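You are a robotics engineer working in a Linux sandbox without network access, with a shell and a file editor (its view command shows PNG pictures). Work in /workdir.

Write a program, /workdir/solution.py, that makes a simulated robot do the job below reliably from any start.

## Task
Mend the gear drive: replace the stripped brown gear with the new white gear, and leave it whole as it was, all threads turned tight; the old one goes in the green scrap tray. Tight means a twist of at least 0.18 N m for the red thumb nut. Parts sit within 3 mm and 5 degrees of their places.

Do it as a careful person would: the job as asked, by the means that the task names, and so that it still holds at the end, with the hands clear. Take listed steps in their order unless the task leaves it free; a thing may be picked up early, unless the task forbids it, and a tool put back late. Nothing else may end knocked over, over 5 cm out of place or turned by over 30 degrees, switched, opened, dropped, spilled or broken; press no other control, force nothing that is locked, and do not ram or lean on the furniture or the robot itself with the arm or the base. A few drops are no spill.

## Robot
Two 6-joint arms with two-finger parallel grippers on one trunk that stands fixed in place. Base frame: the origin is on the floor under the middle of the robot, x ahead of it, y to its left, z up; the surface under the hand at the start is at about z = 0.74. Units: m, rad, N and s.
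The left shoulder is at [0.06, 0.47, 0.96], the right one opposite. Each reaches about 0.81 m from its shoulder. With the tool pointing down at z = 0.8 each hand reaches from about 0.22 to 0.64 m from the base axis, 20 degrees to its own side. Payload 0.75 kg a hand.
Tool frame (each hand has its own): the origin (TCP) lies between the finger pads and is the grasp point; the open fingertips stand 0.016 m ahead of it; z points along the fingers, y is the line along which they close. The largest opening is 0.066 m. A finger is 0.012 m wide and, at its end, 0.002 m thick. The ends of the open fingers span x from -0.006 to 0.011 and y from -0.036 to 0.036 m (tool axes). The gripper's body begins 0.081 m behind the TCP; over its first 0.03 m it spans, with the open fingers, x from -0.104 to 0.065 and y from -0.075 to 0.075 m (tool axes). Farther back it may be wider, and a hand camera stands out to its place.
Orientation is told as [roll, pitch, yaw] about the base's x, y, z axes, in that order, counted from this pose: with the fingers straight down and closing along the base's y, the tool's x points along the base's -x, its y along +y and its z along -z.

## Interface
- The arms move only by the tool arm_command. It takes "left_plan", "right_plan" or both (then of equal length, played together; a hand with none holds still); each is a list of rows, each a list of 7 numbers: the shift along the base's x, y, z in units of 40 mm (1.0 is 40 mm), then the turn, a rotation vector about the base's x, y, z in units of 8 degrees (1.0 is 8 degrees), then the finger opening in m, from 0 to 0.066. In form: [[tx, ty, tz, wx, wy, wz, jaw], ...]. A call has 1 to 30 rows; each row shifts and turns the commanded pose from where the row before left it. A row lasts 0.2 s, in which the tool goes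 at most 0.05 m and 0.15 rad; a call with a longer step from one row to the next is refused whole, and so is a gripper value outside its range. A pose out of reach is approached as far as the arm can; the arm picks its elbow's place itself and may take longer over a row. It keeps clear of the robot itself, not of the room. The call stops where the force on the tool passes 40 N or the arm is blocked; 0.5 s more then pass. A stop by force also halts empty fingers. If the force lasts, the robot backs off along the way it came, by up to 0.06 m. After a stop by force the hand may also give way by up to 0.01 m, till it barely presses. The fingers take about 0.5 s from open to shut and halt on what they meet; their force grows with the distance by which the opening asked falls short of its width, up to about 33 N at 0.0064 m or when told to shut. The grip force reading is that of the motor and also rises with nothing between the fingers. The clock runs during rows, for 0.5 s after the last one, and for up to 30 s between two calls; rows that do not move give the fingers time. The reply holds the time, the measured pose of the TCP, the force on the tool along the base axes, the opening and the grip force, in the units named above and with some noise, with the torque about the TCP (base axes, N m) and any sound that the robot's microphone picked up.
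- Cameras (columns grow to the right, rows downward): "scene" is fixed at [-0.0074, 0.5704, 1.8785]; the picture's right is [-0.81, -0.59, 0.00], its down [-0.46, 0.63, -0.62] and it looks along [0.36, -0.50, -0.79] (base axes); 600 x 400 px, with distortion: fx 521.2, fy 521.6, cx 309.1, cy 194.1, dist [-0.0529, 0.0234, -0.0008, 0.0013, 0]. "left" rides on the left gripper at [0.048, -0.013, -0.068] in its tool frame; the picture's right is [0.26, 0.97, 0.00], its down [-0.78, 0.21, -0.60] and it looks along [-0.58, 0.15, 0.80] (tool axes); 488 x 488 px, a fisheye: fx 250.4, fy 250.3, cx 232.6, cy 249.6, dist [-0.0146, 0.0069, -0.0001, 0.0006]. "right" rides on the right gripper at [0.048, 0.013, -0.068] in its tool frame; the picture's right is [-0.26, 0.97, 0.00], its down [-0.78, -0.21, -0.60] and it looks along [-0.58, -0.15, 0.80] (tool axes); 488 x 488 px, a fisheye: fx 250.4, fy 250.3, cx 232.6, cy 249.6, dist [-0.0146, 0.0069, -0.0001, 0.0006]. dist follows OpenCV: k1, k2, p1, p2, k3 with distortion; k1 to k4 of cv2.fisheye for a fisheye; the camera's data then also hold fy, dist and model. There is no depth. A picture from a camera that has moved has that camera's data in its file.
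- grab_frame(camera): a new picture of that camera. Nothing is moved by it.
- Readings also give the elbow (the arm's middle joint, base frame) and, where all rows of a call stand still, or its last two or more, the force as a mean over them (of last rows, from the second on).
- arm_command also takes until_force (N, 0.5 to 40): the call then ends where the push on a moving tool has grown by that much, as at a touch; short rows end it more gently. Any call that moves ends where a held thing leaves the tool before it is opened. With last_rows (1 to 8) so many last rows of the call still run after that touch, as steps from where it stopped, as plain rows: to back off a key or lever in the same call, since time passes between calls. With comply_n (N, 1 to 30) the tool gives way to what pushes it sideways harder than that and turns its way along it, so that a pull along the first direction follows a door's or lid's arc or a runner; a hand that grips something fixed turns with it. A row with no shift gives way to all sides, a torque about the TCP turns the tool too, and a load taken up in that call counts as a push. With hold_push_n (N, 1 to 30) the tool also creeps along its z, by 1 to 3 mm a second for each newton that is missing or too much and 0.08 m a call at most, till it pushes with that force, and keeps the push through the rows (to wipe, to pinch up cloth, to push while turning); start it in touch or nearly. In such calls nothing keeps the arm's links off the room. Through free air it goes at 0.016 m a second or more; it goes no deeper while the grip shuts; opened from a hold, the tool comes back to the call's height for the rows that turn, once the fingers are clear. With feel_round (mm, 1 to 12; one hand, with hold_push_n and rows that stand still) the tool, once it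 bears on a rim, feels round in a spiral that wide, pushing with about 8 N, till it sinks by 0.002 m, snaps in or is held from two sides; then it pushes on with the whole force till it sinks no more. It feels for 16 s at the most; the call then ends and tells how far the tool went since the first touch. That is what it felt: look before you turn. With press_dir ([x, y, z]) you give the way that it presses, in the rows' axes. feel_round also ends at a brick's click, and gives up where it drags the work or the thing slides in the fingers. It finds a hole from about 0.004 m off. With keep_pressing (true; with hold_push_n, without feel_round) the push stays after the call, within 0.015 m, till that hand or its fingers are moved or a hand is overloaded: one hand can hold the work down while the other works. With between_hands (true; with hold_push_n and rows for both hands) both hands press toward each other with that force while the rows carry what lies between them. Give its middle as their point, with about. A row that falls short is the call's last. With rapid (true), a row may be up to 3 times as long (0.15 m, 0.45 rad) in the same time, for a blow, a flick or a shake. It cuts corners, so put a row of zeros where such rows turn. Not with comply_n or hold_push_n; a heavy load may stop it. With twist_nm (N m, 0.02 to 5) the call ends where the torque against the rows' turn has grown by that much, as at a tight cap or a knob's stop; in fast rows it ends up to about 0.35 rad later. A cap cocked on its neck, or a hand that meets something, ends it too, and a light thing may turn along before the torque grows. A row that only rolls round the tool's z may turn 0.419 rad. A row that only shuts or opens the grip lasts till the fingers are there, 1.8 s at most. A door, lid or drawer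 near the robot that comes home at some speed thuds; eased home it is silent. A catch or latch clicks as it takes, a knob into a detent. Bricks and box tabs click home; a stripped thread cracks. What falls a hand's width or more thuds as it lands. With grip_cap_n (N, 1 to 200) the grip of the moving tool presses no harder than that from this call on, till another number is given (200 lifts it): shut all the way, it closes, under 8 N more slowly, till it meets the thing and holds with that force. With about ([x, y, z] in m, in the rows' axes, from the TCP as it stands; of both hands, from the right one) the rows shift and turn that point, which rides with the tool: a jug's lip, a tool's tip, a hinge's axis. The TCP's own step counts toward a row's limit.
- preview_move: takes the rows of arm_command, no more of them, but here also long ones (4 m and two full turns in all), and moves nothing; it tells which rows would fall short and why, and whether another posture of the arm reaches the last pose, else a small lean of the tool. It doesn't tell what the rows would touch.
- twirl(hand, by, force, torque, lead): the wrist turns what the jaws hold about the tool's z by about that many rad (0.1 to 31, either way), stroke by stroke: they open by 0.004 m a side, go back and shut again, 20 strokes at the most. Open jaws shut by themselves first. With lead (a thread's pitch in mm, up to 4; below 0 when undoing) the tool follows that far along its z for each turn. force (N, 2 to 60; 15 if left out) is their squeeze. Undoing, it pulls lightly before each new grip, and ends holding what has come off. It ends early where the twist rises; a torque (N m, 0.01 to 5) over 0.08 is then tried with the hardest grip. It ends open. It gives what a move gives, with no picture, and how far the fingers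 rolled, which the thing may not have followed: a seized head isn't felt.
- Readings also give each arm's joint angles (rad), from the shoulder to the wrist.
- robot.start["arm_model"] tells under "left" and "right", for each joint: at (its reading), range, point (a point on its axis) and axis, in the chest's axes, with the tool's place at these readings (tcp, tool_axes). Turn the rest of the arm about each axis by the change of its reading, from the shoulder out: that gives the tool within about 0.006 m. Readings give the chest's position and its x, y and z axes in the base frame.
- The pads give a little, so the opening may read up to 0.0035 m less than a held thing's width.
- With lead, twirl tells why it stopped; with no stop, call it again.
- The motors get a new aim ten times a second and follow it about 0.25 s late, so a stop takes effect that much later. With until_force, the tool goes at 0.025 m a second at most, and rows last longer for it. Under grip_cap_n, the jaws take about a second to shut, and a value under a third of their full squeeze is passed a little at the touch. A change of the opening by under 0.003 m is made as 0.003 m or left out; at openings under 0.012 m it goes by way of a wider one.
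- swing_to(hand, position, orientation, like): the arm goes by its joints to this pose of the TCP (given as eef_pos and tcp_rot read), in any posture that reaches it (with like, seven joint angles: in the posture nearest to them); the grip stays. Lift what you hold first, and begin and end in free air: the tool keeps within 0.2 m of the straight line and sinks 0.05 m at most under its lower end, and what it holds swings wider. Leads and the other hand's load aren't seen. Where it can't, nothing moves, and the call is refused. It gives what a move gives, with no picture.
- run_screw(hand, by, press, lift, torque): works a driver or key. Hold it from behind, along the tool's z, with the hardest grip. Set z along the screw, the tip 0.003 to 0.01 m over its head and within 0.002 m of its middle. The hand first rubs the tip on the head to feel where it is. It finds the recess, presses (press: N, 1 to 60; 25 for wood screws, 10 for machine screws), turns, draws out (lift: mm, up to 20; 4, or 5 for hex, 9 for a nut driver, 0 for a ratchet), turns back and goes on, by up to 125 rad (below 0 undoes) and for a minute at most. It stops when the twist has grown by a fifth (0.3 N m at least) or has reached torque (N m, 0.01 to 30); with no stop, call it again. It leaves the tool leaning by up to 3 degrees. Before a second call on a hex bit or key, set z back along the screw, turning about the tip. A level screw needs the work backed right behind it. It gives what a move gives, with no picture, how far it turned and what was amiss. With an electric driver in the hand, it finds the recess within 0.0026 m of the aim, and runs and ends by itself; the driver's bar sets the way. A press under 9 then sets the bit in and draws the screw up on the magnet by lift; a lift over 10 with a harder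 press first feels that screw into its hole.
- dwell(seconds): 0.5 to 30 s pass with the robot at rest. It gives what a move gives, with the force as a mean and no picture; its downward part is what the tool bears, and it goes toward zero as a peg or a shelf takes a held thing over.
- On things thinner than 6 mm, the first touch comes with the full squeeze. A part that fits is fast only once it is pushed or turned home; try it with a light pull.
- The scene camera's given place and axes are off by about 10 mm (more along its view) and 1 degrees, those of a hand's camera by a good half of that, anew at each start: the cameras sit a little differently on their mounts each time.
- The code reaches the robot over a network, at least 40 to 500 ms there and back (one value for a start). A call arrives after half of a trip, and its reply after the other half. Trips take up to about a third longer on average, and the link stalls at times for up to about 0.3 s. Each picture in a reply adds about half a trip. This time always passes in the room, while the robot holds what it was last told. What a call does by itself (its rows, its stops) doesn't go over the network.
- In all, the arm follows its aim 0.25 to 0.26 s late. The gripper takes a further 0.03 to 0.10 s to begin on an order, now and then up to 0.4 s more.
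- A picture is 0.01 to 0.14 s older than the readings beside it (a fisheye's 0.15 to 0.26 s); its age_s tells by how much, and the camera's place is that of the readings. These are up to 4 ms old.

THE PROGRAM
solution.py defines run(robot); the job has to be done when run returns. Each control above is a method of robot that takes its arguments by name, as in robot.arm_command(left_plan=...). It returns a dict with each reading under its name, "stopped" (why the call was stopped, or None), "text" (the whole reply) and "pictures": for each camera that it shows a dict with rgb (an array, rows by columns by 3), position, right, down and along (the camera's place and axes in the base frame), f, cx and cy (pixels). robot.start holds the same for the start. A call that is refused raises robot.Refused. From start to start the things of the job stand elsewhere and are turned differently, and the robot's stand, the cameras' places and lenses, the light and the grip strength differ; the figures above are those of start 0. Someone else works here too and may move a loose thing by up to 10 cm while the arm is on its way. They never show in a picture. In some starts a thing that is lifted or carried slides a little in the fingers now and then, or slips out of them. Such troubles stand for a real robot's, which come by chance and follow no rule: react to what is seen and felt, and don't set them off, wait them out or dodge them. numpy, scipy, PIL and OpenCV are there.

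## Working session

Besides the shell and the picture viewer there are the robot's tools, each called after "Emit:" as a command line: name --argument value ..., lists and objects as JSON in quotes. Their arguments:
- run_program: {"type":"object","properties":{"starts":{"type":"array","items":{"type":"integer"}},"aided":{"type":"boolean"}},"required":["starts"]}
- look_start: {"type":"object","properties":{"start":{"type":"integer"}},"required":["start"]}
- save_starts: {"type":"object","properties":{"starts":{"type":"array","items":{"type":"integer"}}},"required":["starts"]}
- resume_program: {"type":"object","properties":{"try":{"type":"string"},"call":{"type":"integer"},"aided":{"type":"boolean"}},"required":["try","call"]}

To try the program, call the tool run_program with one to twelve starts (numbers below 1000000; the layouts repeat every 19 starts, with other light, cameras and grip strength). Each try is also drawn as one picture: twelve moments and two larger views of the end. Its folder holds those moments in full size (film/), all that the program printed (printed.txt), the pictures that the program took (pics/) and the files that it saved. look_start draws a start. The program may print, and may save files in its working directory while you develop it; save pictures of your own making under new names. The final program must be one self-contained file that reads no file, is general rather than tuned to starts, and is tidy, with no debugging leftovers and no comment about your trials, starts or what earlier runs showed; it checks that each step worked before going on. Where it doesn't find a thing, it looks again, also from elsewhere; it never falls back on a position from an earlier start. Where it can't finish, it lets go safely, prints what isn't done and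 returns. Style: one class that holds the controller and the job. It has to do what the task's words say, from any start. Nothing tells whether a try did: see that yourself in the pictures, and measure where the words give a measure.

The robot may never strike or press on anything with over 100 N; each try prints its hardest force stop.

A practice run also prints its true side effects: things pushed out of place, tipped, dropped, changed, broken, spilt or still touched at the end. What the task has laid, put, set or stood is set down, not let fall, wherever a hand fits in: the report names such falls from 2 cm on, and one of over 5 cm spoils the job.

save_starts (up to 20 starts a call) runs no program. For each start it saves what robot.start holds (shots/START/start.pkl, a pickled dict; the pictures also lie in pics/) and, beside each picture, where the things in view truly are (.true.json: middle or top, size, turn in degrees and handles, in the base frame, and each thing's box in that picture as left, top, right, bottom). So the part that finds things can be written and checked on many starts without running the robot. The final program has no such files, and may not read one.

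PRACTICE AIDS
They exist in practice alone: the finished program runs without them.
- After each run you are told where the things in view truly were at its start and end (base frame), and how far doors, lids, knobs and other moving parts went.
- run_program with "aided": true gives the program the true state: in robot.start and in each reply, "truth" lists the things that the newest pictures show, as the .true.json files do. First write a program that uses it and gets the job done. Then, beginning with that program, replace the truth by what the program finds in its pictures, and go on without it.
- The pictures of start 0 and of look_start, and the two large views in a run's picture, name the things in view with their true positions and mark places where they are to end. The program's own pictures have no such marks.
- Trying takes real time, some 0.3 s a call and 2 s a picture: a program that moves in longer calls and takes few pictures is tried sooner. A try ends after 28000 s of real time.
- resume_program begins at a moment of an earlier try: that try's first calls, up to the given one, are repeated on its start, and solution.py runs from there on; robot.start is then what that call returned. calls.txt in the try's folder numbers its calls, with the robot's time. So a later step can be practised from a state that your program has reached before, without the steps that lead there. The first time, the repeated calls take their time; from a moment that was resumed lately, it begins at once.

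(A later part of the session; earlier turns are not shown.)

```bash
        level = max([pose[2, 3] + lack for pose, lack in zip(way, lacks) if lack > 0], default=0)
        way = [self.within_reach(hand, raised(pose, max(0, level - pose[2, 3]))) for pose in way[::3]]
        path = way[1:]
        if level > start[2, 3]:
            path = self.straight(start, way[0], 0.02) + way
        if level > goal[2, 3]:
            path = path + way[-1:] + self.straight(way[-1], goal, 0.02)
        if self.follow(path, rapid=True):
            raise Mishap("the hand met something")

    def set_jaw(self, opening):
        if opening != self.jaw[self.hand]:
            self.jaw[self.hand] = opening
            self.play([], 1)
        return self.reply[self.hand + "_grip_width"]

    def withdraw(self, hand):
        """Takes a hand to its own side, clear of the work and of the other hand."""
        if hand not in self.resting:
            self.hand, shoulder = hand, self.arm[hand]["shoulder"]
            self.travel(frame(shoulder * [1, 0.85, 1] + [0.25, 0, 0.02], pointing(0)), margin=0.03)
            self.resting.add(hand)

    def use(self, hand):
        self.withdraw(HANDS[1 - HANDS.index(hand)])
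        self.resting.discard(hand)
        self.hand = hand

    # ------------------------------------------------------------ pictures
    @staticmethod
    def told_camera(picture):
        axes = np.c_[picture["right"], picture["down"], picture["along"]]
        return frame(picture["position"], Rotation.from_matrix(axes).as_matrix())

    def view_of(self, hand, picture):
        pose = self.told_camera(picture) @ inverse(self.told_mount[hand])
        return dict(picture, hand=hand, joints=self.read_joints(hand, pose), jaw=self.reply[hand + "_grip_width"],
                    image=cv2.GaussianBlur(picture["rgb"].astype(np.float32), (0, 0), 0.6))

    def look(self):
        return self.view_of(self.hand, self.robot.grab_frame(camera=self.hand)["pictures"][self.hand])

    def look_at(self, hand, target, distance, roll=0.0, ahead=0.0, aside=0.0):
        """Points a hand at the target from that far, leaning ahead and aside as seen from its shoulder."""
        self.use(hand)
        self.set_jaw(OPEN)
        bearing = self.bearing(hand, target)
        for extra in sorted(np.arange(-0.5, 0.91, 0.1), key=abs):
            rotation = turn((0, 0, bearing)) @ turn((aside, -ahead - extra, 0)) @ pointing(roll)
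            pose = self.clear_of(frame(target - distance * rotation[:, 2], rotation), 0.025)
            if self.strain(hand, pose) < 1:
                self.travel(pose)
                return self.look()
        raise Mishap(f"a place is out of the {hand} hand's sight")

    def camera(self, view):
        return self.tool(view) @ self.mount(view["hand"])

    @staticmethod
    def project(view, points):
        """Pixels of points given in a hand camera's frame."""
        radius = np.hypot(points[..., 0], points[..., 1]) + 1e-12
        angle = np.arctan2(radius, points[..., 2])
        scale = angle * np.polyval([*view["dist"][::-1], 1], angle ** 2) / radius
        return points[..., :2] * scale[..., None] * [view["f"], view["fy"]] + [view["cx"], view["cy"]]

    def rays(self, view, pixels):
        """Directions, in the base frame, in which these pixels look."""
        flat = (np.asarray(pixels) - [view["cx"], view["cy"]]) / [view["f"], view["fy"]]
        bent = np.linalg.norm(flat, axis=-1, keepdims=True) + 1e-12
        angle = bent / np.polyval([*view["dist"][::-1], 1], bent ** 2)
        return np.concatenate([flat / bent * np.sin(angle), np.cos(angle)], -1) @ self.camera(view)[:3, :3].T

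    def on_level(self, view, pixels, height):
        """Where the rays of these pixels come down to that height."""
        eye, rays = self.camera(view)[:3, 3], self.rays(view, pixels)
        return eye + rays * (height - eye[2]) / np.minimum(rays[..., 2:], -0.05)

    def in_camera(self, view):
        """The pose of each known thing in a view's camera frame."""
        to_camera = inverse(self.camera(view))
        poses = {name: to_camera @ pose for name, pose in self.things().items()}
        if self.held:
            poses[self.held] = inverse(self.mount(view["hand"])) @ self.grip
        return poses

    def finger_frames(self, view):
        to_camera = inverse(self.mount(view["hand"]))
        return [to_camera @ frame((0, side * view["jaw"] / 2, 0), np.diag([1, side, 1])) for side in (1, -1)]

    def visible(self, view, points, things):
        """Which points (camera frame) lie in the picture and behind neither a finger nor a thing."""
        pixels = self.project(view, points)
        height, width = view["image"].shape[:2]
        seen = (pixels > 6).all(1) & (pixels < [width - 7, height - 7]).all(1)
        seen &= np.arctan2(np.hypot(*points[:, :2].T), points[:, 2]) < 1.05
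        bodies = [(FINGER, pose, 0.001) for pose in self.finger_frames(view)]
        bodies += [(body, pose, -0.0004) for name, pose in things.items() for body in SOLIDS[name]]
        for body, pose, margin in bodies:
            to_body = inverse(pose)
            seen &= ~behind(body, to_body[:3, 3], apply(to_body, points), margin)
        return seen

    def shadow(self, view, bodies, grow):
        """The pixels that these pairs of a solid and its pose (camera frame) take up."""
        mask = np.zeros(view["image"].shape[:2], np.uint8)
        for body, pose in bodies:
            points = apply(pose, body.cloud)
            points = points[points[:, 2] > 0.35 * np.hypot(points[:, 0], points[:, 1])]
            if len(points) > 2:
                fill_hull(mask, self.project(view, points))
        return cv2.dilate(mask, np.ones((2 * grow + 1,) * 2, np.uint8)) > 0

    def blind(self, view):
        """The pixels that show the gripper, or nothing."""
        if "blind" not in view:
            rows, columns = np.indices(view["image"].shape[:2])
            across, down = (columns - view["cx"]) / view["f"], (rows - view["cy"]) / view["fy"]
            view["blind"] = (self.shadow(view, [(FINGER, pose) for pose in self.finger_frames(view)], 4)
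                             | (np.hypot(across, down) > 1.0) | (down > 0.35))
        return view["blind"]

    def taken(self, view, names):
        """The pixels that these known things take up."""
        poses = self.in_camera(view)
        return self.shadow(view, [(body, poses[name]) for name in names if name in poses for body in SOLIDS[name]], 3)

    def colours(self, view):
        """For the table and each part, which pixels have its colour, judged against the table's own."""
        if "colours" in view:
            return view["colours"]
        red, green, blue = np.log(cv2.GaussianBlur(view["image"], (0, 0), 0.8) + 4).transpose(2, 0, 1)
        tones, seen = np.stack([red - blue, green - (red + blue) / 2, green], -1), ~self.blind(view)
        warm = seen & (abs(tones[..., 0] - 0.37) < 0.2) & (abs(tones[..., 1] - 0.04) < 0.07) & (green > 4)
        usual = np.median(tones[warm], 0) if warm.sum() > 500 else np.array([0.37, 0.04, 5.1])
        wood = (warm & (abs(tones - usual) < [0.1, 0.05, 0.8]).all(2)).astype(np.float32)
        shrunk = cv2.resize(np.dstack([(tones - usual) * wood[..., None], wood]).astype(np.float32), (61, 61),
                            interpolation=cv2.INTER_AREA)
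        local = cv2.resize(cv2.GaussianBlur(shrunk, (0, 0), 4), wood.shape[::-1])
        warmth, tint, light = (tones - usual - local[..., :3] / (local[..., 3:] + 0.02)).transpose(2, 0, 1)
        grey = (warmth < -0.12) & (warmth > -0.6) & (abs(tint) < 0.12)
        masks = {"table": (warmth > -0.12) & (warmth < 0.22) & (abs(tint) < 0.07) & (light > -1.0),
                 "nut": (warmth > 0.3) & (tint < -0.2), "bridge": (warmth < -0.65) & (abs(tint) < 0.2),
                 "tray": tint > 0.2, "brown": (warmth > 0.25) & (abs(tint) < 0.2),
                 "black": (light < -0.75) & (warmth > -0.65) & (warmth < 0.15) & (abs(tint) < 0.15),
                 "white": grey & (light > -0.75)}
        view["colours"] = {name: mask & seen for name, mask in masks.items()}
        return view["colours"]

    def part_mask(self, view, part):
        mask = self.colours(view)[part]
        alike = {"white": ["base"], "black": ["bridge"], "brown": []}.get(part, [])
        mask = mask & ~self.taken(view, alike)
        return cv2.morphologyEx(mask.astype(np.uint8), cv2.MORPH_CLOSE, np.ones((5, 5), np.uint8))

    def map_table(self, view):
        """Notes which cells of the table the view shows bare, and which covered."""
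        index = np.moveaxis(np.indices(MAP_SHAPE), 0, -1)
        points = apply(inverse(self.camera(view)), np.dstack([MAP_CORNER + CELL * index, np.full(MAP_SHAPE, self.table())]))
        pixels = self.project(view, points)
        hidden = self.blind(view) | self.taken(view, SOLIDS)
        hidden[[0, -1]] = hidden[:, [0, -1]] = True
        seen = (sample(hidden.astype(np.uint8), pixels) == 0) & (np.linalg.norm(points, axis=2) < 0.42)
        wood = sample(cv2.erode(self.colours(view)["table"].astype(np.uint8), np.ones((2, 2))), pixels) > 0
        self.bare |= seen & wood
        self.covered = np.where(seen, ~wood, self.covered)

    # ------------------------------------------------------------ fitting edges
    def linearise(self, view, pose, edges):
        """Pixels, normals and roughness of edge samples, and how a twist of the pose moves them along the normals."""
        points = apply(pose, edges[:, :3])
        pixels = self.project(view, points)
        slope = np.stack([self.project(view, points + 1e-5 * axis) - pixels for axis in pose[:3, :3].T], -1) / 1e-5
        tangent = np.einsum("nij,nj->ni", slope, edges[:, 3:6])
        scale = np.linalg.norm(tangent, axis=1) + 1e-9
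        normal = tangent[:, ::-1] * [-1, 1] / scale[:, None]
        push = np.einsum("ni,nij->nj", normal, slope)
        return pixels, normal, scale * edges[:, 6], np.c_[push, np.cross(edges[:, :3], push)]

    @staticmethod
    def edge_peaks(image, pixels, normal, rough, reach):
        """Offsets along the normals, and the strength of the edge that peaks at each (0 for none)."""
        offsets = np.arange(-reach - 0.5, reach + 0.51, 0.5)
        grid = pixels[:, None] + offsets[None, :, None] * normal[:, None]
        across = (normal * np.maximum(0.5, 0.7 * rough)[:, None])[:, None]
        along = (normal[:, ::-1] * [1, -1] * np.maximum(1.2, 1.1 * rough)[:, None])[:, None]
        step = sum(sample(image, grid + side * along + across) - sample(image, grid + side * along - across)
                   for side in (-1, -0.5, 0, 0.5, 1)) / 5
        slope = np.linalg.norm(step, axis=2)
        before, here, after = slope[:, :-2], slope[:, 1:-1], slope[:, 2:]
        peak = (here >= before) & (here > after)
        shift = 0.25 * (before - after) / np.minimum(before - 2 * here + after, -1e-6)
        return offsets[1:-1] + peak * shift, peak * here ** 2 / (here ** 2 + (8 + rough[:, None]) ** 2)

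    def fit(self, view, pose, doubt, edges, starts=1):
        """Fits edge samples to the picture, from a pose (camera frame) with this covariance.

        Gives the pose, the share of samples that lie on an edge, and the fit's normal equations."""
        image, weight = view["image"], np.linalg.inv(doubt)
        pixels, normal, rough, slope = self.linearise(view, pose, edges)
        spread = np.sqrt(np.einsum("ni,ij,nj->n", slope, doubt, slope).mean())
        twists = np.zeros((1, 6))
        if starts > 1:
            reach = min(40, int(3 * spread) + 3)
            offsets, strength = self.edge_peaks(image, pixels, normal, rough, reach)
            grid = np.arange(-reach, reach + 0.1, 0.5)
            width = max(1.0, spread / 4)
            field = (strength[:, None] * np.exp(-0.5 * ((grid[:, None] - offsets[:, None]) / width) ** 2)).max(2)
            random = np.random.default_rng(0).multivariate_normal(np.zeros(6), 1.5 * doubt, 3000)
            cells = np.clip(np.rint(2 * (random @ slope.T + reach)).astype(int), 0, len(grid) - 1)
            merit = field[np.arange(len(edges)), cells].sum(1)
            twists = np.vstack([twists, random[np.argsort(-merit)[:starts - 1]]])
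            spread = spread / 2
        best = None
        for twist in twists:
            for width in np.geomspace(np.clip(spread, 1.2, 8), 0.8, 7):
                pixels, normal, rough, slope = self.linearise(view, pose @ nudge(twist), edges)
                widths = np.hypot(width, 0.35 * rough)
                offsets, strength = self.edge_peaks(image, pixels, normal, rough, int(2.5 * widths.max()) + 1)
                match = strength * np.exp(-0.5 * (offsets / widths[:, None]) ** 2)
                pick = np.arange(len(edges)), match.argmax(1)
                trust = strength[pick] / (1 + (offsets[pick] / widths) ** 2) ** 2 / np.maximum(widths, 1.0) ** 2
                matrix, vector = slope.T @ (trust[:, None] * slope), slope.T @ (trust * offsets[pick])
                step = np.linalg.solve(matrix + weight, vector - weight @ twist)
                twist, vector = twist + step, vector - matrix @ step
            merit = match[pick].sum() - 0.25 * twist @ weight @ twist
            if best is None or merit > best[0]:
                best = merit, pose @ nudge(twist), match[pick].mean(), matrix, vector
        return best[1:]

    @staticmethod
    def outline(part, pose):
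        """A part's edge samples, with the flanks of its drums as a camera at the pose's origin sees them."""
        eye, edges = inverse(pose)[:2, 3], [EDGES[part]]
        for radius, low, high, teeth in DRUMS.get(part, ()):
            radius += 0.7 * teeth
            if length(eye) > 1.5 * radius:
                for angle in np.arctan2(eye[1], eye[0]) + np.array([1, -1]) * np.arccos(radius / length(eye)):
                    x, y = radius * np.cos(angle), radius * np.sin(angle)
                    edges.append(line((x, y, low), (x, y, high), int(1 + (high - low) / 0.003)))
        return np.vstack(edges)

    def fit_part(self, view, part, pose, doubt, starts=6):
        """Fits a part from a pose in the camera's frame. Gives its pose there, the share and the information."""
        things, found = self.in_camera(view), pose
        for attempt in range(2):
            edges = self.outline(part, found)
            edges = edges[self.visible(view, apply(found, edges[:, :3]), {**things, part: found})]
            if len(edges) < 15:
                return pose, 0.0, np.zeros((6, 6))
            found, share, matrix, _ = self.fit(view, found, doubt, edges, 1 if attempt else starts)
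        self.note(part, view, found, edges, share, pose)
        return found, share, np.linalg.solve(np.eye(6) + matrix @ VIEW_NOISE, matrix)

    def note(self, *a):
        pass

    # ------------------------------------------------------------ calibration
    def calibrate_mount(self, view):
        """Finds the camera's place on its gripper from the outlines of the open fingers."""
        finger = FINGER_EDGES + [0, view["jaw"] / 2, 0, 0, 0, 0, 0]
        edges = np.vstack([finger, finger * [1, -1, 1, -1, 1, -1, 1]])
        to_camera = inverse(self.told_mount[view["hand"]])
        shade = np.log(cv2.GaussianBlur(view["image"].mean(2), (0, 0), 1.5) + 10)
        normal, shift = self.linearise(view, to_camera, edges)[1], np.zeros(3)
        for step, count in ((0.002, 8), (0.0005, 4)):
            shifts = shift + step * np.stack(np.meshgrid(*[np.arange(-count, count + 1)] * 3), -1).reshape(-1, 3)
            pixels = self.project(view, apply(to_camera, edges[None, :, :3] + shifts[:, None]))
            contrast = sample(shade, pixels - 3 * normal) - sample(shade, pixels + 3 * normal)
            shift = shifts[np.clip(contrast, -0.8, 0.8).mean(1).argmax()]
        doubt = np.diag(np.array([0.002] * 3 + [0.008] * 3) ** 2)
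        pose, share, matrix, vector = self.fit(view, to_camera @ frame(shift), doubt, edges)
        self.note("fingers", view, pose, edges, share, to_camera)
        if share > 0.6:
            self.add_sighting(view, "fingers", pose, matrix, vector)
        return share > 0.6

    def predict(self, hand, joints, what):
        """The pose of the drive or the fingers in the camera, and its slope by the unknowns."""
        first, slope = 12 * HANDS.index(hand), np.zeros((6, len(self.state)))
        tool, jacobian = self.forward(hand, joints + self.offsets(hand))
        camera = tool @ self.mount(hand)
        thing = self.drive() if what == "drive" else tool

        def carried(motion, origin):
            spin = motion[3:].T
            return np.vstack([motion[:3] + np.cross(spin, thing[:3, 3] - origin).T, spin.T])

        slope[:, first + 6:first + 12] = -carried(np.kron(np.eye(2), tool[:3, :3]), camera[:3, 3])
        if what == "drive":
            slope[:, first:first + 6] = -carried(jacobian, tool[:3, 3])
            slope[[0, 1, 2, 5], [24, 25, 26, 27]] = 1
        return inverse(camera) @ thing, np.kron(np.eye(2), thing[:3, :3].T) @ slope

    def add_sighting(self, view, what, pose, matrix, vector):
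        """Adds a fitted pose to the evidence, and solves for all unknowns again."""
        soften = np.linalg.inv(np.eye(6) + matrix @ VIEW_NOISE)
        self.sightings.append((view["hand"], view["joints"], what, pose, soften @ matrix, soften @ vector))
        for _ in range(1 if view["hand"] in self.calibrated else 3):
            total, pull = self.prior_weight.copy(), self.prior_weight @ (self.prior - self.state)
            for hand, joints, kind, seen, weight, lean in self.sightings:
                expected, slope = self.predict(hand, joints, kind)
                total += slope.T @ weight @ slope
                pull += slope.T @ (lean - weight @ twist_of(inverse(seen) @ expected))
            self.covariance = np.linalg.inv(total)
            self.state = self.state + self.covariance @ pull

    def fit_drive(self, view, pose, doubt, starts):
        edges = np.vstack([EDGES["base"]] + [EDGES[part] + [*SEATS[part], 0, 0, 0, 0] for part in ("bridge", "nut")
                                             if part in self.seated and (part != "nut" or self.nut_rise == 0)])
        things, found = self.in_camera(view), pose
        for attempt in range(2):
            shift = found @ inverse(things["base"])
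            shown = edges[self.visible(view, apply(found, edges[:, :3]), {
                name: place if name == self.held else shift @ place for name, place in things.items()})]
            if len(shown) < 40:
                return pose, 0.0, None, None
            found, share, matrix, vector = self.fit(view, found, doubt, shown, 1 if attempt else starts)
        self.note("drive", view, found, shown, share, pose)
        return found, share, matrix, vector

    def sight_drive(self, view):
        """Fits the drive in a view and, where that holds, learns from it."""
        pose, slope = self.predict(view["hand"], view["joints"], "drive")
        doubt = slope @ self.covariance @ slope.T + 4 * VIEW_NOISE
        found, share, *equations = self.fit_drive(view, pose, doubt, 6)
        if share > 0.55:
            self.add_sighting(view, "drive", found, *equations)
        return share > 0.55

    def drive_guesses(self, view):
        """Poses of the drive that would put its red nut on a blue bar of the bridge's size."""
        level = TABLE_Z + BASE_HEIGHT
        reds, blues = self.colours(view)["nut"], self.colours(view)["bridge"]
        count, labels = cv2.connectedComponents(cv2.dilate((reds | blues).astype(np.uint8), np.ones((3, 3))))
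        guesses = []
        for label in range(1, count):
            red, blue = (np.argwhere(mask & (labels == label))[:, ::-1] for mask in (reds, blues))
            if len(red) < 25 or len(blue) < len(red):
                continue
            nut = self.on_level(view, red, level + 0.055)[:, :2]
            bar = self.on_level(view, blue, level + 0.04)[:, :2]
            spreads, axes = np.linalg.eigh(np.cov(bar.T))
            if 0.003 < nut.std(0).mean() < 0.012 and 0.015 < np.sqrt(spreads[1]) < 0.06:
                for along in (axes[:, 1], -axes[:, 1]):
                    guesses.append(upright(*(nut.mean(0) + SHAFT_Y * along), level, np.arctan2(-along[0], along[1])))
        return [guess for guess in guesses if self.in_work_area(guess[:3, 3])]

    def in_work_area(self, point):
        return point[0] > 0.15 and length(point[:2] - self.arm[self.nearest_hand(point)]["shoulder"][:2]) < 0.8

    def lock_on_drive(self, hand, near):
        """Finds the drive from above with a hand that is not calibrated yet."""
        view = self.look_at(hand, np.r_[near[:2], TABLE_Z + BASE_HEIGHT], 0.17, roll=-self.bearing(hand, near) / 2)
        to_camera, fits = inverse(self.camera(view)), []
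        for guess in self.drive_guesses(view):
            doubt = doubt_of(guess, [0.003, 0.003, 0.01, 0.05, 0.05, 0.06], guess[:3, 3] + [0, 0, 0.055])
            fits.append((*self.fit_drive(view, to_camera @ guess, doubt, 12), guess))
        found, share, matrix, vector, guess = max(fits, key=lambda fit: fit[1], default=[0] * 5)
        if share < 0.6:
            return False
        if not self.calibrated:
            self.prior[[24, 25, 27]] = self.state[[24, 25, 27]] = *guess[:2, 3], np.arctan2(guess[1, 0], guess[0, 0])
        self.add_sighting(view, "drive", found, matrix, vector)
        return True

    def survey(self, hand, places):
        """Calibrates a hand by looking at the drive from all round, and maps the table meanwhile."""
        if not any(self.lock_on_drive(hand, place) for place in places):
            raise Unfinished("the gear drive was not found")
        views = []
        for distance, roll, ahead, aside in ((0.13, 0.9, 0, 0), (0.11, 0.5, 0.35, 0.25), (0.11, -0.5, 0.35, -0.25),
                                             (0.1, -1.2, 0, 0), (0.1, 0, 0, 0), (0.12, 1.4, 0.2, 0),
                                             (0.14, -0.6, 0.2, 0), (0.1, 0.4, 0, -0.2)):
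            view = self.look_at(hand, self.drive()[:3, 3], distance, roll, ahead, aside)
            if self.sight_drive(view):
                views.append(view)
            if len(views) == 5:
                break
        if len(views) < 3:
            raise Unfinished(f"the {hand} hand could not be calibrated on the drive")
        self.calibrated.add(hand)
        for view in views:
            self.map_table(view)

    def sweep(self, near):
        """Places spread over the work area, the nearest first."""
        places = [np.array([x, y, TABLE_Z]) for x in (0.33, 0.53) for y in (-0.3, -0.1, 0.1, 0.3)]
        return [np.r_[near[:2], TABLE_Z]] + sorted(places, key=lambda place: length(place[:2] - near[:2]))

    def prepare(self):
        views = [self.view_of(hand, self.robot.start["pictures"][hand]) for hand in HANDS]
        for view in views:
            if not self.calibrate_mount(view):
                if not any(self.calibrate_mount(self.look_at(view["hand"], np.array([0.33, y, TABLE_Z]), 0.2))
                           for y in (0.0, 0.1, -0.1)):
                    raise Unfinished(f"the {view['hand']} camera does not show its fingers")
        places = [guess[:3, 3] for view in views for guess in self.drive_guesses(view)[::2]]
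        places += self.sweep(np.array([0.42, 0.0]))
        first = self.nearest_hand(places[0])
        for hand in (first, HANDS[1 - HANDS.index(first)]):
            self.survey(hand, places)
            places = [self.drive()[:3, 3]] * 2
        for part in ("tray", "white"):
            self.search(part)

    # ------------------------------------------------------------ finding loose things
    def candidates(self, view, part):
        """Places where the view shows a patch of the part's colour and about its size."""
        count, labels, stats, middles = cv2.connectedComponentsWithStats(self.part_mask(view, part))
        eye, found = self.camera(view)[:3, 3], []
        usual = {"bridge": 0.004, "tray": 0.01}.get(part, 2.2 * RADII[part] ** 2)
        for middle, area in zip(middles[1:], stats[1:, cv2.CC_STAT_AREA]):
            place = self.on_level(view, middle, self.table() + 0.02)
            size = area * (length(place - eye) / view["f"]) ** 2 / usual
            if area > 40 and 0.25 < size < 2.5 and self.in_work_area(place):
                found.append((place, abs(np.log(size))))
        return found

    def close_up(self, view, part, place):
        """A small pinhole picture round a place: its camera, the part's patch in it and each pixel's weight."""
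        eye = self.camera(view)[:3, 3]
        along = (place - eye) / length(place - eye)
        camera = frame(eye, Rotation.align_vectors([along], [[0, 0, 1]])[0].as_matrix())
        focus = 32 * length(place - eye) / (RADII[part] + 0.025)
        grid = np.dstack([*np.meshgrid(*[np.arange(64) - 31.5] * 2), np.full((64, 64), focus)])
        pixels = self.project(view, grid @ camera[:3, :3].T @ self.camera(view)[:3, :3])
        patch = sample(self.part_mask(view, part) * np.float32(1), pixels) > 0.5
        labels = ndimage.label(ndimage.binary_dilation(patch))[0]
        nearby = np.hypot(grid[..., 0], grid[..., 1]) < 32 * RADII[part] / (RADII[part] + 0.025)
        sizes = np.bincount(labels[nearby & patch], minlength=1)
        patch &= (sizes > 0.1 * sizes.max())[np.minimum(labels, len(sizes) - 1)] & (labels < len(sizes))
        hidden = sample(self.taken(view, set(SOLIDS) - {part}) * np.float32(1), pixels)
        weight = np.where(patch, 1, (1 - 0.7 * hidden) * (1 - sample(self.blind(view) * np.float32(1), pixels)))
        return inverse(camera), focus, patch, weight

    @staticmethod
    def overlap(part, pose, close_ups):
        """How well the part's silhouette in this pose covers its patches: intersection over union."""
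        total = 0
        for to_camera, focus, patch, weight in close_ups:
            drawn, seen = np.zeros((64, 64), np.uint8), to_camera @ pose
            for body in SOLIDS[part]:
                points = apply(seen, body.corners)
                fill_hull(drawn, points[:, :2] / np.maximum(points[:, 2:], 0.01) * focus + 31.5)
            both = np.count_nonzero(drawn & patch)
            total += both / (np.vdot(weight, drawn) + np.count_nonzero(patch) - both + 10)
        return total / len(close_ups)

    @staticmethod
    def triangulate(close_ups, place):
        """The point nearest to the rays through the middles of the patches."""
        total, pull = 0.01 * np.eye(3), 0.01 * place
        for to_camera, focus, patch, _ in close_ups:
            if patch.any():
                camera = inverse(to_camera)
                ray = camera[:3, :3] @ np.r_[np.argwhere(patch).mean(0)[::-1] - 31.5, focus]
                across = np.eye(3) - np.outer(ray, ray) / (ray @ ray)
                total, pull = total + across, pull + across @ camera[:3, 3]
        return np.linalg.solve(total, pull)

    def likely_poses(self, part, close_ups, place):
        """The poses, of all ways that the part can lie, whose silhouettes fit best."""
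        steps = np.arange(0, 2 * np.pi, np.pi / 12)
        if part in DRUMS:
            angles = [(yaw, 0, tilt) for tilt in steps[:13] for yaw in steps[::1 if np.sin(tilt) > 0.1 else 24]]
        else:
            angles = list(product(steps[:12], *([[0], [0]] if part == "tray" else [(0, 0.4, -0.4), steps[::2]])))
        poses = [frame(place, rotation) @ frame(-MIDDLES[part])
                 for rotation in Rotation.from_euler("ZXY", angles).as_matrix()]
        poses.sort(key=lambda pose: -self.overlap(part, pose, close_ups))
        chosen = []
        for pose in poses:
            if len(chosen) < 7 and all(pose[:3, 2] @ other[:3, 2] < 0.9 for other in chosen):
                chosen.append(pose)
        random, spread = np.random.default_rng(0), np.array([0.004] * 3 + [0.2 * (part != "tray")] * 2 + [0.2])
        for pose in chosen:
            best, middle = self.overlap(part, pose, close_ups), pose @ frame(MIDDLES[part])
            for scale in np.geomspace(1, 0.08, 250):
                trial = moved(middle, scale * spread * random.normal(size=6) * (random.random(6) < 0.5))
                score = self.overlap(part, trial @ frame(-MIDDLES[part]), close_ups)
                if score > best:
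                    best, middle = score, trial
            yield middle @ frame(-MIDDLES[part])

    def fit_views(self, views, part, pose, spread):
        """Fits a part to one view after the other. Gives its pose and the mean share."""
        doubt, shares = doubt_of(pose, spread, apply(pose, MIDDLES[part])), []
        for view in views:
            camera = self.camera(view)
            found, share, information = self.fit_part(view, part, inverse(camera) @ pose, doubt + VIEW_NOISE, 4)
            pose, doubt = camera @ found, np.linalg.inv(np.linalg.inv(doubt) + information)
            shares.append(share)
        return pose, np.mean(shares)

    def stood_up(self, pose, height):
        """The pose made level, with its foot at that height."""
        axis = np.cross(pose[:3, 2], (0, 0, 1))
        return frame((*pose[:2, 3], height), turn(axis / (length(axis) + 1e-12) * tilt_of(pose)) @ pose[:3, :3])

    def recognise(self, views, part, place):
        """The part's pose from close views of a place, or None if it isn't there."""
        for _ in range(2):
            close_ups = [self.close_up(view, part, place) for view in views]
            place = self.triangulate(close_ups, place)
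        heights, results = self.heights(part), []
        poses = list(self.likely_poses(part, close_ups, place))
        enough = max(0.45, max(self.overlap(part, pose, close_ups) for pose in poses) - 0.12)
        for pose in poses:
            if self.overlap(part, pose, close_ups) < enough:
                continue
            standing = tilt_of(pose) < 0.35 and abs(pose[2, 3] - self.table()) < 0.012
            for start, spread in [(pose, ANYHOW)] * (part != "tray") + [(self.stood_up(pose, self.table()), RESTING)] * standing:
                found, share = self.fit_views(views, part, start, spread)
                overlap = self.overlap(part, found, close_ups)
                afloat = max(0, self.clearance(heights, found, CLOUDS[part]) - 0.002)
                sunk = max(0, self.table() - 0.002 - apply(found, CLOUDS[part])[:, 2].min())
                merit = overlap + share - 20 * (afloat + sunk) + 0.05 * (spread is RESTING) + 0.01 * found[2, 2]
                self.tell(part, found, overlap, share, merit)
                results.append((merit, found))
        merit, pose = max(results, key=lambda result: result[0], default=(0, None))
        return pose if merit > 1.05 else None

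    def tell(self, *a):
        pass

    def settle_in(self, part, pose):
        """Notes where a part was found."""
        seat = self.seat(part) if part in SEATS else None
        if seat is not None and length(pose[:3, 3] - seat[:3, 3]) < 0.003 and tilt_of(pose) < 0.1:
            self.seated.add(part)
            return
        self.loose[part] = pose
        footprint = np.zeros(MAP_SHAPE, bool)
        footprint[self.cells(apply(pose, CLOUDS[part]))] = True
        self.covered &= ndimage.distance_transform_edt(~footprint) * CELL > 0.015

    def study(self, part, place):
        """Looks at a place from two sides, and notes the part if it lies there."""
        hand, distance = self.nearest_hand(place), 0.06 + 1.2 * RADII[part]
        views = [self.look_at(hand, place, distance, -side * 0.7, 0.1, side * 0.3) for side in (1, -1)]
        pose = self.recognise(views, part, place)
        if pose is not None:
            self.settle_in(part, pose)
            for view in views:
                self.map_table(view)
        return pose is not None

    def search(self, part):
        """Looks for a part, first where it was last seen and then all over the work area."""
        self.forget(part)
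        near, tried = self.last_seen.get(part, self.drive()[:3, 3]), []
        for target in self.sweep(near):
            view = self.look_at(self.nearest_hand(target), target, 0.22)
            self.map_table(view)
            for place, _ in sorted(self.candidates(view, part), key=lambda c: length(c[0] - near) + 0.1 * c[1])[:3]:
                if sum(length(place - other) < 0.03 for other in tried) < 2:
                    tried.append(place)
                    if self.study(part, place):
                        return
        raise Unfinished(f"the {NAMES[part]} was not found")

    def confirm(self, view, part):
        """Checks that a part is where it is thought to be, and refines its pose if it is loose."""
        pose = self.things()[part]
        found, share = self.fit_views([view], part, pose, RESTING if tilt_of(pose) < 0.1 else 1.5 * ANYHOW)
        overlap = self.overlap(part, found, [self.close_up(view, part, apply(found, MIDDLES[part]))])
        self.tell(part, found, overlap, share, None)
        if part in self.seated:
            there = share > 0.35 and length(found[:3, 3] - pose[:3, 3]) < 0.003
        else:
            there = share + overlap > 1.0
            self.loose[part] = found
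        if not there:
            self.forget(part)
            raise Mishap(f"the {NAMES[part]} is not where it was expected")

    def check_grip(self, view):
        """Finds how the part sits in the fingers now."""
        mount = self.mount(self.hand)
        doubt = doubt_of(self.grip, IN_HAND, apply(self.grip, self.pinch.point))
        found, share, _ = self.fit_part(view, self.held, inverse(mount) @ self.grip, doubt, 10)
        if share > 0.3:
            self.grip = mount @ found
        return share > 0.3

    # ------------------------------------------------------------ planning
    def grasps(self, part, pose):
        """All ways to take a part, as (cost, pinch, tool pose)."""
        for pinch in PINCHES[part]:
            angles = np.arange(24) * np.pi / 12 if pinch.axis is None else (np.array([0, 2]) + pinch.axis) * np.pi / 2
            for angle in angles:
                closing = pose[:3, :2] @ [np.cos(angle), np.sin(angle)]
                if abs(closing[2]) > (0.72 if pinch.axis is not None else 0.2):
                    continue
                down = closing * closing[2] - [0, 0, 1]
                down /= length(down)
                for lean in LEANS:
                    rotation = np.c_[np.cross(closing, down), closing, down] @ turn((0, -lean, 0))
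                    tool = frame(apply(pose, pinch.point), rotation) @ frame((-PAD_X, 0, -pinch.depth))
                    yield 1.5 * abs(lean) + 2 * abs(closing[2]) + 0.3 * (pinch is not PINCHES[part][0]), pinch, tool

    def free_spots(self, part):
        """Bare places on the table with their costs, the best first, and a map of the room round each cell."""
        free = self.bare & ~ndimage.binary_opening(self.covered, np.ones((3, 3)))
        free = ndimage.binary_closing(free, np.ones((3, 3))) & (self.heights(part) < self.table() + 0.001)
        room = ndimage.distance_transform_edt(free) * CELL
        seat = self.seat(part)[:3, 3]
        need = 0.02 + min(np.ptp(CLOUDS[part], axis=0)[:2]) / 2
        index = np.argwhere(room > need)
        places = MAP_CORNER + CELL * index
        reach = np.linalg.norm(places - self.arm[self.nearest_hand(seat)]["shoulder"][:2], axis=1)
        costs = (3 * np.linalg.norm(places - seat[:2], axis=1) + 10 * np.maximum(0, reach - 0.55)
                 - 8 * np.minimum(room[tuple(index.T)] - need, 0.015) + 0.12)
        spots = []
        while len(places) and len(spots) < 30:
            best = costs.argmin()
            spots.append((costs[best], places[best]))
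            apart = np.linalg.norm(places - places[best], axis=1) > 0.022
            places, costs = places[apart], costs[apart]
        return spots, room

    def site(self, part, where):
        """What placing a part needs to know: costs and places of its foot, the room round them, and the heights."""
        heights, room = self.heights(part), None
        if where == "table":
            spots, room = self.free_spots(part)
            spots = [(cost, np.r_[place, self.table()]) for cost, place in spots]
        elif where == "tray":
            spots = [(15 * np.hypot(x, y), apply(self.loose["tray"], (x, y, TRAY_FLOOR)))
                     for x, y in product((0, 0.007, -0.007), (0, 0.01, -0.01))]
        else:
            spots = [(0, self.seat(part)[:3, 3])]
        return sorted(spots, key=lambda spot: spot[0]), room, heights

    def placing(self, hand, part, pinch, grip, where, site, budget=np.inf):
        """The best tool pose for putting down a part that is held thus, as (cost, pose); the pose may be None."""
        spots, room, heights = site
        gripper, load = self.gripper_cloud(hand, pinch.width + JAW_ROOM), CLOUDS[part]
        level = inverse(grip)[:3, :3]
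        needed = np.arctan2(-grip[0, 2], -grip[2, 2])
        yaws = np.arange(24) * np.pi / 12
        if where == "seat":
            if pinch is not PINCHES[part][0] or abs(needed) > 0.8:
                return budget, None
            leans, yaws = [needed], self.state[27] + (yaws if part in DRUMS else yaws[::12])
        else:
            leans = [lean for lean in (needed, *LEANS) if abs(lean) < 0.8]
        best = budget, None
        for lean in sorted(leans, key=lambda lean: abs(lean - needed)):
            held = frame(rotation=level @ turn((0, needed - lean, 0))) @ grip
            cloud = apply(held, load)
            middle = apply(held, MIDDLES[part])
            held = frame((-middle[0], -middle[1], -cloud[:, 2].min())) @ held
            tool = held @ inverse(grip)
            if apply(tool, gripper)[:, 2].min() < 0.0015 and where != "seat":
                continue
            base = 4 * abs(lean - needed) + abs(lean) + 10 * (np.ptp(cloud[:, 2]) > 0.1)
            for (cost, place), yaw in product(spots, yaws):
                if base + cost >= best[0]:
                    break
                shift = upright(*place, yaw)
                pose = shift @ tool
                if self.stretch(hand, pose) > REACH or self.clearance(heights, pose, gripper) < 0.001:
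                    continue
                if where != "seat" and self.clearance(heights, shift @ held, load) < -0.003:
                    continue
                if room is not None and room[self.cells(apply(shift @ held, load))].min() < 0.018:
                    continue
                top = raised(pose, max(0, 0.003 - self.clearance(heights, shift @ held, load)))
                if base + cost + max(0, self.stretch(hand, top) - 0.565) * 30 < best[0]:
                    total = base + cost + self.strain(hand, top)
                    best = (total, pose) if total < best[0] else best
        return best

    def plan(self, part, where):
        """The best hand, pinch and tool pose for taking a part so that it can be put there; None if there is none."""
        pose, site, heights = self.things()[part], self.site(part, where), self.heights()
        lift = max(0, 0.003 - self.clearance(site[2], pose, CLOUDS[part]))
        options = []
        for (cost, pinch, tool), hand in product(list(self.grasps(part, pose)), HANDS):
            stretch = self.stretch(hand, raised(tool, lift))
            if stretch < REACH:
                options.append((cost + 0.2 * (hand != self.hand), max(0, stretch - 0.565) * 30, hand, pinch, tool))
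        best, placings = (np.inf, None), {}
        for cost, least, hand, pinch, tool in sorted(options, key=lambda option: option[0] + option[1]):
            grip = inverse(tool) @ pose
            key = hand, pinch.point, pinch.axis is None or grip[1, pinch.axis] > 0, *grip[[0, 2], 2].round(1)
            if cost + least + placings.get(key, 0) >= best[0]:
                continue
            if self.clearance(heights, tool, self.gripper_cloud(hand, pinch.width + JAW_ROOM)) < 0.001:
                continue
            cost += self.strain(hand, raised(tool, lift))
            if cost < best[0]:
                if key not in placings:
                    placings[key] = self.placing(hand, part, pinch, grip, where, site, best[0] - cost + 0.5)[0]
                if cost + placings[key] < best[0]:
                    best = cost + placings[key], (hand, pinch, tool)
        return best[1]

    # ------------------------------------------------------------ handling
    def lift_clear(self):
        """Draws the hand, and what it holds, straight up off the shafts."""
        if self.move(self.within_reach(self.hand, self.clear_of(self.tool(), 0.008)), stride=0.006):
            raise Mishap("the hand is held down")

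    def pick(self, part, hand, pinch, tool):
        self.use(hand)
        grip = inverse(tool) @ self.things()[part]
        self.set_jaw(pinch.width + JAW_ROOM)
        self.travel(self.clear_of(raised(tool, 0.045), 0.012))
        view = self.look()
        if part in self.seated:
            self.sight_drive(view)
        self.confirm(view, part)
        self.map_table(view)
        tool = self.things()[part] @ inverse(grip)
        self.settle(self.within_reach(hand, raised(tool, self.tool()[2, 3] - tool[2, 3])), near=0.003)
        if self.move(tool, stride=0.008, until_force=20) and self.tool()[2, 3] > tool[2, 3] + 0.005:
            self.move(raised(self.tool(), 0.02))
            self.forget(part)
            raise Mishap(f"the fingers met something over the {NAMES[part]}")
        if part not in self.seated:
            self.confirm(self.look(), part)
            tool = self.things()[part] @ inverse(grip)
        self.settle(tool, near=0.001)
        self.forget(part)
        if abs(self.set_jaw(0) - pinch.width) > 0.003:
            raise Mishap(f"the fingers missed the {NAMES[part]}")
        self.held, self.pinch, self.grip = part, pinch, grip
        self.lift_clear()

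    def aim(self, where):
        tool = self.placing(self.hand, self.held, self.pinch, self.grip, where, self.site(self.held, where))[1]
        if tool is None:
            raise Mishap(f"the {NAMES[self.held]} can't be put on the {where} as it is held")
        return tool

    def put(self, where):
        """Carries the held part to a bare spot, the tray or its seat, lowers it till it bears and lets go."""
        part = self.held
        if part == "nut" and where == "seat":
            self.nut_rise = THREAD_TURNS * PITCH
        tool = self.aim(where)
        for _ in range(3):
            self.travel(self.clear_of(tool, 0.008 if where == "seat" else 0.014))
            view, before = self.look(), tool
            self.check_grip(view)
            if where == "tray":
                self.confirm(view, "tray")
            tool = self.aim(where)
            if length(difference(tool, before)[:3]) < 0.008 and length(difference(tool, before)[3:]) < 0.2:
                break
        self.settle(self.within_reach(self.hand, self.clear_of(tool, 0.005)), near=0.0008 if where == "seat" else 0.002)
        for force in (12, 18):
            self.move(raised(tool, -0.003), stride=0.004, until_force=force)
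            if self.tool()[2, 3] < tool[2, 3] + 0.0025:
                break
        else:
            self.lift_clear()
            raise Mishap(f"the {NAMES[part]} did not go all the way down")
        pose, self.held = self.tool() @ self.grip, None
        self.set_jaw(self.pinch.width + JAW_ROOM)
        self.move(self.within_reach(self.hand, raised(self.tool(), 0.045)), stride=0.01)
        if where == "seat":
            self.seated.add(part)
        elif tilt_of(pose) < 0.6:
            self.loose[part] = self.stood_up(pose, self.table() + TRAY_FLOOR * (where == "tray"))
        else:
            self.last_seen[part] = pose[:3, 3]
            return
        self.confirm(self.look(), part)

    def arrived(self, part, where):
        if where == "seat" or part not in self.loose:
            return where == "seat" and part in self.seated
        pose = self.loose[part]
        if where == "table":
            return tilt_of(pose) < 0.1 and pose[2, 3] < self.table() + 0.005
        cloud = apply(inverse(self.loose["tray"]) @ pose, CLOUDS[part])
        return (np.abs(cloud[:, :2]).max(0) < [0.05, 0.055]).all() and cloud[:, 2].min() < TRAY_FLOOR + 0.006

    def bring(self, part, where):
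        """Takes a part to where it belongs, by way of the table where it must be set upright or gripped anew."""
        failures = 0
        for _ in range(12):
            try:
                goal = "table" if failures >= 2 else where
                if not self.held:
                    for needed in (part, "tray")[:1 + (where == "tray")]:
                        if needed not in self.things():
                            self.search(needed)
                    if self.arrived(part, where):
                        return
                    plan = self.plan(part, where)
                    goal, failures = where if plan else "table", 0
                    plan = plan or self.plan(part, "table")
                    if plan is None:
                        raise Unfinished(f"the {NAMES[part]} lies where the fingers can't get at it")
                    self.pick(part, *plan)
                self.put(goal if goal != "tray" or "tray" in self.loose else "table")
            except Mishap as trouble:
                print(f"{str(trouble).capitalize()}; trying again.")
                failures += 1
                self.back_off()
        raise Unfinished(f"the {NAMES[part]} would not go to the {where}")

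    def back_off(self):
        try:
            if not self.held and self.jaw[self.hand] == 0:
                self.set_jaw(0.036)
            self.move(self.within_reach(self.hand, self.clear_of(raised(self.tool(), 0.01), 0.01)))
        except Mishap as trouble:
            print(f"{str(trouble).capitalize()}.")

    # ------------------------------------------------------------ the thumb nut
    def on_nut(self, yaw, rise):
        pinch = PINCHES["nut"][0]
        middle = apply(self.drive(), np.add(SEATS["nut"], pinch.point)) + [0, 0, rise]
        return frame(middle, pointing(yaw)) @ frame((-PAD_X, 0, -pinch.depth))

    def reach_nut(self):
        """Brings the nearer hand's open fingers round the nut. Gives the yaw in the middle of its wrist's range."""
        self.use(self.nearest_hand(self.seat("nut")[:3, 3]))
        self.pinch, middle = PINCHES["nut"][0], self.bearing(self.hand, self.seat("nut")[:3, 3])
        if self.posture(self.hand, self.on_nut(middle, 0)) is None:
            raise Unfinished("the red thumb nut is out of reach")
        self.set_jaw(self.pinch.width + JAW_ROOM)
        self.travel(self.on_nut(middle, self.nut_rise + 0.035))
        self.sight_drive(self.look())
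        self.settle(self.within_reach(self.hand, self.on_nut(middle, self.nut_rise + 0.02)), near=0.002)
        if self.move(self.on_nut(middle, self.nut_rise), stride=0.008):
            raise Mishap("the fingers met something over the red thumb nut")
        joints = self.read_joints(self.hand)
        return middle - joints[5] * self.forward(self.hand, joints)[1][5, 5], middle

    def roll(self, start, end, rises, step, **options):
        count = int(abs(end - start) / step) + 1
        path = [self.on_nut(start + share * (end - start), rises[0] + share * (rises[1] - rises[0]))
                for share in np.arange(1, count + 1) / count]
        return self.follow(path, rest=1, rapid=True, **options)

    def grip_nut(self, now, yaw):
        """Opens, rolls from one yaw to the other and grips the nut there."""
        self.set_jaw(self.pinch.width + JAW_ROOM)
        self.roll(now, yaw, [self.nut_rise] * 2, 0.4)
        self.settle(self.on_nut(yaw, self.nut_rise), near=0.0012, tries=3)
        if abs(self.set_jaw(0) - self.pinch.width) > 0.003:
            raise Mishap("the fingers missed the red thumb nut")

    def nut_is_free(self):
        """Pulls lightly on the gripped nut. If it comes up, it is in hand."""
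        tool, pull = self.tool(), np.array([0, 0, 0.007, 0, 0, 0])
        self.play([pull], 1)
        if self.tool()[2, 3] < tool[2, 3] + 0.003:
            self.play([-pull])
            return False
        self.forget("nut")
        self.held, self.grip = "nut", inverse(tool) @ frame(apply(tool, (PAD_X, 0, self.pinch.depth))) @ frame(
            np.negative(self.pinch.point))
        self.lift_clear()
        return True

    def unscrew(self):
        middle, yaw = self.reach_nut()
        thread, lead = THREAD_TURNS * PITCH, PITCH * ROLL_LIMIT / np.pi
        for _ in range(2 * THREAD_TURNS + 4):
            self.grip_nut(yaw, middle - ROLL_LIMIT)
            yaw, rises = middle + ROLL_LIMIT, (self.nut_rise, min(self.nut_rise + lead, thread))
            if self.roll(middle - ROLL_LIMIT, yaw, rises, 0.3):
                raise Mishap("the red thumb nut would not turn")
            self.nut_rise = rises[1]
            if self.nut_rise >= thread and self.nut_is_free():
                return
        raise Unfinished("the red thumb nut would not come off")

    def twist(self):
        return self.reply[self.hand + "_moment"][2]

    def screw_down(self):
        """Runs the nut down its thread and tightens it. Gives the twist reached, or None if it did not take."""
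        middle, yaw = self.reach_nut()
        lead, drags = PITCH * ROLL_LIMIT / np.pi, []
        for stroke in range(2 * THREAD_TURNS + 2):
            self.grip_nut(yaw, middle + ROLL_LIMIT)
            press = 0.001 * (stroke == 0)
            rises = self.nut_rise - press, max(self.nut_rise - lead, 0) - press
            snug = self.roll(middle + ROLL_LIMIT, middle - ROLL_LIMIT, rises, 0.3, twist_nm=0.16)
            yaw = middle + (self.tool_yaw() - middle + np.pi) % (2 * np.pi) - np.pi
            self.nut_rise = max(0, self.nut_rise - PITCH * (middle + ROLL_LIMIT - yaw) / (2 * np.pi))
            if snug and self.nut_rise < 1.5 * PITCH:
                break
            if not snug:
                drags.append(self.twist())
            if stroke == 1 and self.nut_is_free():
                return None
        else:
            raise Unfinished("the red thumb nut does not get tight")
        self.nut_rise, best = 0.0, 0
        self.grip_nut(yaw, max(yaw, middle - 1.5))
        for _ in range(12):
            self.play([np.array([0, 0, 0, 0, 0, -0.06])], 3)
            best = self.twist() - np.median(drags)
            if best > 1.5 * TIGHT:
                break
        self.set_jaw(self.pinch.width + JAW_ROOM)
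        self.move(self.within_reach(self.hand, raised(self.tool(), 0.045)), stride=0.01)
        return best

    def tool_yaw(self):
        return np.arctan2(-self.tool()[0, 1], self.tool()[1, 1])

    # ------------------------------------------------------------ the job
    def persist(self, step):
        for _ in range(3):
            try:
                return step()
            except Mishap as trouble:
                print(f"{str(trouble).capitalize()}; trying again.")
                self.back_off()
        raise Unfinished("a step failed three times")

    def mend(self):
        self.prepare()
        self.persist(self.unscrew)
        for part, where in STEPS:
            self.bring(part, where)
        twist = self.persist(self.screw_down)
        print(f"The gear drive is mended; the nut is tight at about {twist:.2f} N m.")
        for hand in HANDS:
            self.withdraw(hand)
E
cat > dev.py <<'E'
import pickle, os, sys, time, copy, traceback
np.set_printoptions(precision=4, suppress=True, linewidth=170)
K = np.array([1e3, 1e3, 1e3, 57.3, 57.3, 57.3])
class Dev(GearMender):
    draw = True
    def note(self, what, view, pose, edges, share, before=None):
        self.count = getattr(self, 'count', 0) + 1
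        d = '' if before is None else (twist_of(inverse(before) @ pose) * K).round(1)
        print(f'    fit {self.count} v{view.get("n")} {what} n={len(edges)} share={share:.2f} {d}')
        if self.draw:
            im = cv2.resize(view['rgb'][..., ::-1], None, fx=2, fy=2, interpolation=cv2.INTER_CUBIC)
            for u in self.project(view, apply(pose, edges[:, :3])):
                cv2.circle(im, (int((2 * u[0] + .5) * 8), int((2 * u[1] + .5) * 8)), 8, (0, 255, 0), -1, cv2.LINE_AA, 3)
            os.makedirs('fits', exist_ok=True); cv2.imwrite(f'fits/{self.count:03d}_{what}.jpg', im)
    def tell(self, part, pose, overlap, share, merit):
        print(f'   = {part} mid {apply(pose, MIDDLES[part]).round(4)} tilt {np.degrees(tilt_of(pose)):.0f} iou {overlap:.2f} share {share:.2f}', '' if merit is None else f'merit {merit:.2f}', self.true(part))
    def true(self, part):
        for t in self.reply.get('truth', []):
            if NAMES[part].split()[0] in t['name'] and NAMES[part].split()[-1] in t['name'] and 'centre' in t and 'blue tray' not in t['name']: return f"T {t['centre']} {t['yaw']} {t['tilt']}"
        return ''
    def look(self):
        r = self.robot.grab_frame(camera=self.hand)
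        if 'truth' in r: self.reply = dict(self.reply, truth=r['truth'])
        v = self.view_of(self.hand, r['pictures'][self.hand])
        self.views = getattr(self, 'views', []); v['n'] = len(self.views)
        self.views.append(({k: x for k, x in v.items() if k != 'image'}, self.snapshot(False)))
        return v
    def snapshot(self, full=True):
        keys = [k for k in self.__dict__ if k not in ('robot', 'views', 'reply') and (full or k != 'sightings')]
        d = copy.deepcopy({k: self.__dict__[k] for k in keys})
        d['reply'] = {k: x for k, x in self.reply.items() if k not in ('pictures', 'text')}
        d['pinch'] = None if self.pinch is None else tuple(self.pinch)
        d['bare'] = np.packbits(self.bare); d['covered'] = np.packbits(self.covered)
        return d
    def mark(self, name):
        pickle.dump(self.snapshot(), open(f'mark_{name}.pkl', 'wb')); print('MARK', name, 't', self.reply['time_s'])
    def dump(self):
        pickle.dump(getattr(self, 'views', []), open('views.pkl', 'wb'))
    @classmethod
    def restore(cls, robot, path):
        s = cls.__new__(cls); s.__dict__.update(pickle.load(open(path, 'rb')) if isinstance(path, str) else path); s.robot = robot
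        if robot is not None: s.reply = robot.start
        if s.pinch is not None: s.pinch = next((p for ps in PINCHES.values() for p in ps if tuple(p) == s.pinch), Pinch(*s.pinch))
        s.bare, s.covered = (np.unpackbits(a).reshape(MAP_SHAPE).astype(bool) for a in (s.bare, s.covered))
        return s
    def show(self, tag='', goal=None):
        r = self.reply; T = self.tool(); h = self.hand
        e = '' if goal is None else 'err ' + str((difference(goal, T) * K).round(1))
        print('  ', tag, 't', r['time_s'], h, (apply(inverse(self.drive()), T[:3, 3]) * 1e3).round(1), e, 'F', r[h + '_force'], 'Mz', r[h + '_moment'][2], 'g', r[h + '_grip_width'], r[h + '_finger_force'])
    def said(self):
        known = ('time_s', 'left_', 'right_', 'chest', 'left joints', 'right joints')
        print('   said:', [l for l in self.reply['text'].split('\n') if not l.startswith(known)])
    def call(self, control, **arguments):
        try: return super().call(control, **arguments)
        finally:
            s = self.reply.get('stopped')
            if s: print('   STOP t', self.reply['time_s'], s[:110])
    def set_jaw(self, opening):
        before = self.jaw[self.hand]; w = super().set_jaw(opening)
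        if before != opening and (opening == 0 or before == 0): self.show('shut' if opening == 0 else 'open')
        return w
    def plan(self, part, where):
        t = time.process_time(); p = super().plan(part, where)
        print(f'  plan {part}->{where} {time.process_time()-t:.1f}s', p and (p[0], p[1].point, 'z', p[2][:3, 2].round(2), 'y', p[2][:3, 1].round(2), round(self.stretch(p[0], p[2]), 3)))
        return p
    def aim(self, where):
        t = super().aim(where); P = t @ self.grip
        print(f'  aim {where}', P[:3, 3].round(4), 'tilt %.0f' % np.degrees(tilt_of(P)), 'z', t[:3, 2].round(2), 'grip', (apply(self.grip, self.pinch.point) * 1e3).round(1), 'pitch %.1f' % np.degrees(np.arctan2(-self.grip[0, 2], -self.grip[2, 2])))
        return t
    def bring(self, part, where):
        print('==', part, where); self.mark(f'{part}_{where}'); super().bring(part, where)
    def unscrew(self):
        self.mark('unscrew'); return super().unscrew()
    def screw_down(self):
        self.mark('screw'); return super().screw_down()
def guarded(m, job):
    try: job()
    except Exception: traceback.print_exc(file=sys.stdout)
    finally: m.dump(); m.mark('end')
E
cat > full.py <<'E'
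def run(robot):
    m = Dev(robot); guarded(m, m.mend)
E
cat > off.py <<'E'
"""offline helpers"""
import pickle, numpy as np, cv2, os
exec(open('/workdir/core.py').read()); exec(open('/workdir/dev.py').read())
from plot import grid
from ld import bgr, zoom
Dev.draw=False
def load(run):
    out=[]
    for i,(v,s) in enumerate(pickle.load(open(f'/workdir/runs/{run}/views.pkl','rb'))):
        v=dict(v); v['image']=cv2.GaussianBlur(v['rgb'].astype(np.float32),(0,0),0.6); v['n']=i
        if 'bare' not in s:   # old format
            z=np.packbits(np.zeros(MAP_SHAPE,bool)); s.update(bare=z,covered=z,pinch=None,held=None,grip=None,hand=v['hand'],nut_rise=0.0,last_seen={},calibrated={v['hand']},resting=set())
            for a in s['arm'].values(): a.update(shoulder=a['points'][1],wrist=apply(inverse(a['tool']),a['points'][4]))
        m=Dev.restore(None,s); m.sightings=[]
        out.append((m,v))
    return out
def overlay(m,v,pose,edges,box,f=4,g=0.7,col=(0,255,0)):
    im=zoom(bgr(v,g),*box,f,step=0)
    for u in m.project(v,apply(pose,edges[:,:3])):
        cv2.circle(im,(int(((u[0]-box[0]+.5)*f-.5)*8),int(((u[1]-box[1]+.5)*f-.5)*8)),8,col,-1,cv2.LINE_AA,3)
    return im
def shown(m,v,part,P):
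    E=m.outline(part,P); return E[m.visible(v,apply(P,E[:,:3]),{**m.in_camera(v),part:P})]
def around(m,v,p,r):
    u=m.project(v,np.asarray(p)[None])[0].round().astype(int); u=np.clip(u,r,487-r); return [u[0]-r,u[1]-r,u[0]+r,u[1]+r]
PAL={'table':(120,170,200),'nut':(0,0,255),'bridge':(255,0,0),'tray':(0,200,0),'brown':(0,110,255),'black':(120,0,120),'white':(255,255,255)}
def classes(m,v):
    im=np.zeros_like(v['rgb']); im[m.blind(v)]=40
    for k,c in PAL.items(): im[m.colours(v)[k]]=c
    return im
class Fake:
    def __init__(s,start): s.start=start
E
cat > t7.py <<'E'
from off import *
import time
ims=[]
for run,ix in (('010_start4',(0,7,9,25)),('009_start4',(7,10))):
    V=load(run)
    for i in ix:
        m,v=V[i]; t=time.time(); c=classes(m,v); print(time.time()-t)
        ims+=[bgr(v)[:350,60:400],c[:350,60:400]]
grid(ims,4,'v/a.png')
E
python t7.py
```

```text
0.05234861373901367
0.031671762466430664
0.03046107292175293
0.0299990177154541
0.02580404281616211
0.026931047439575195
```

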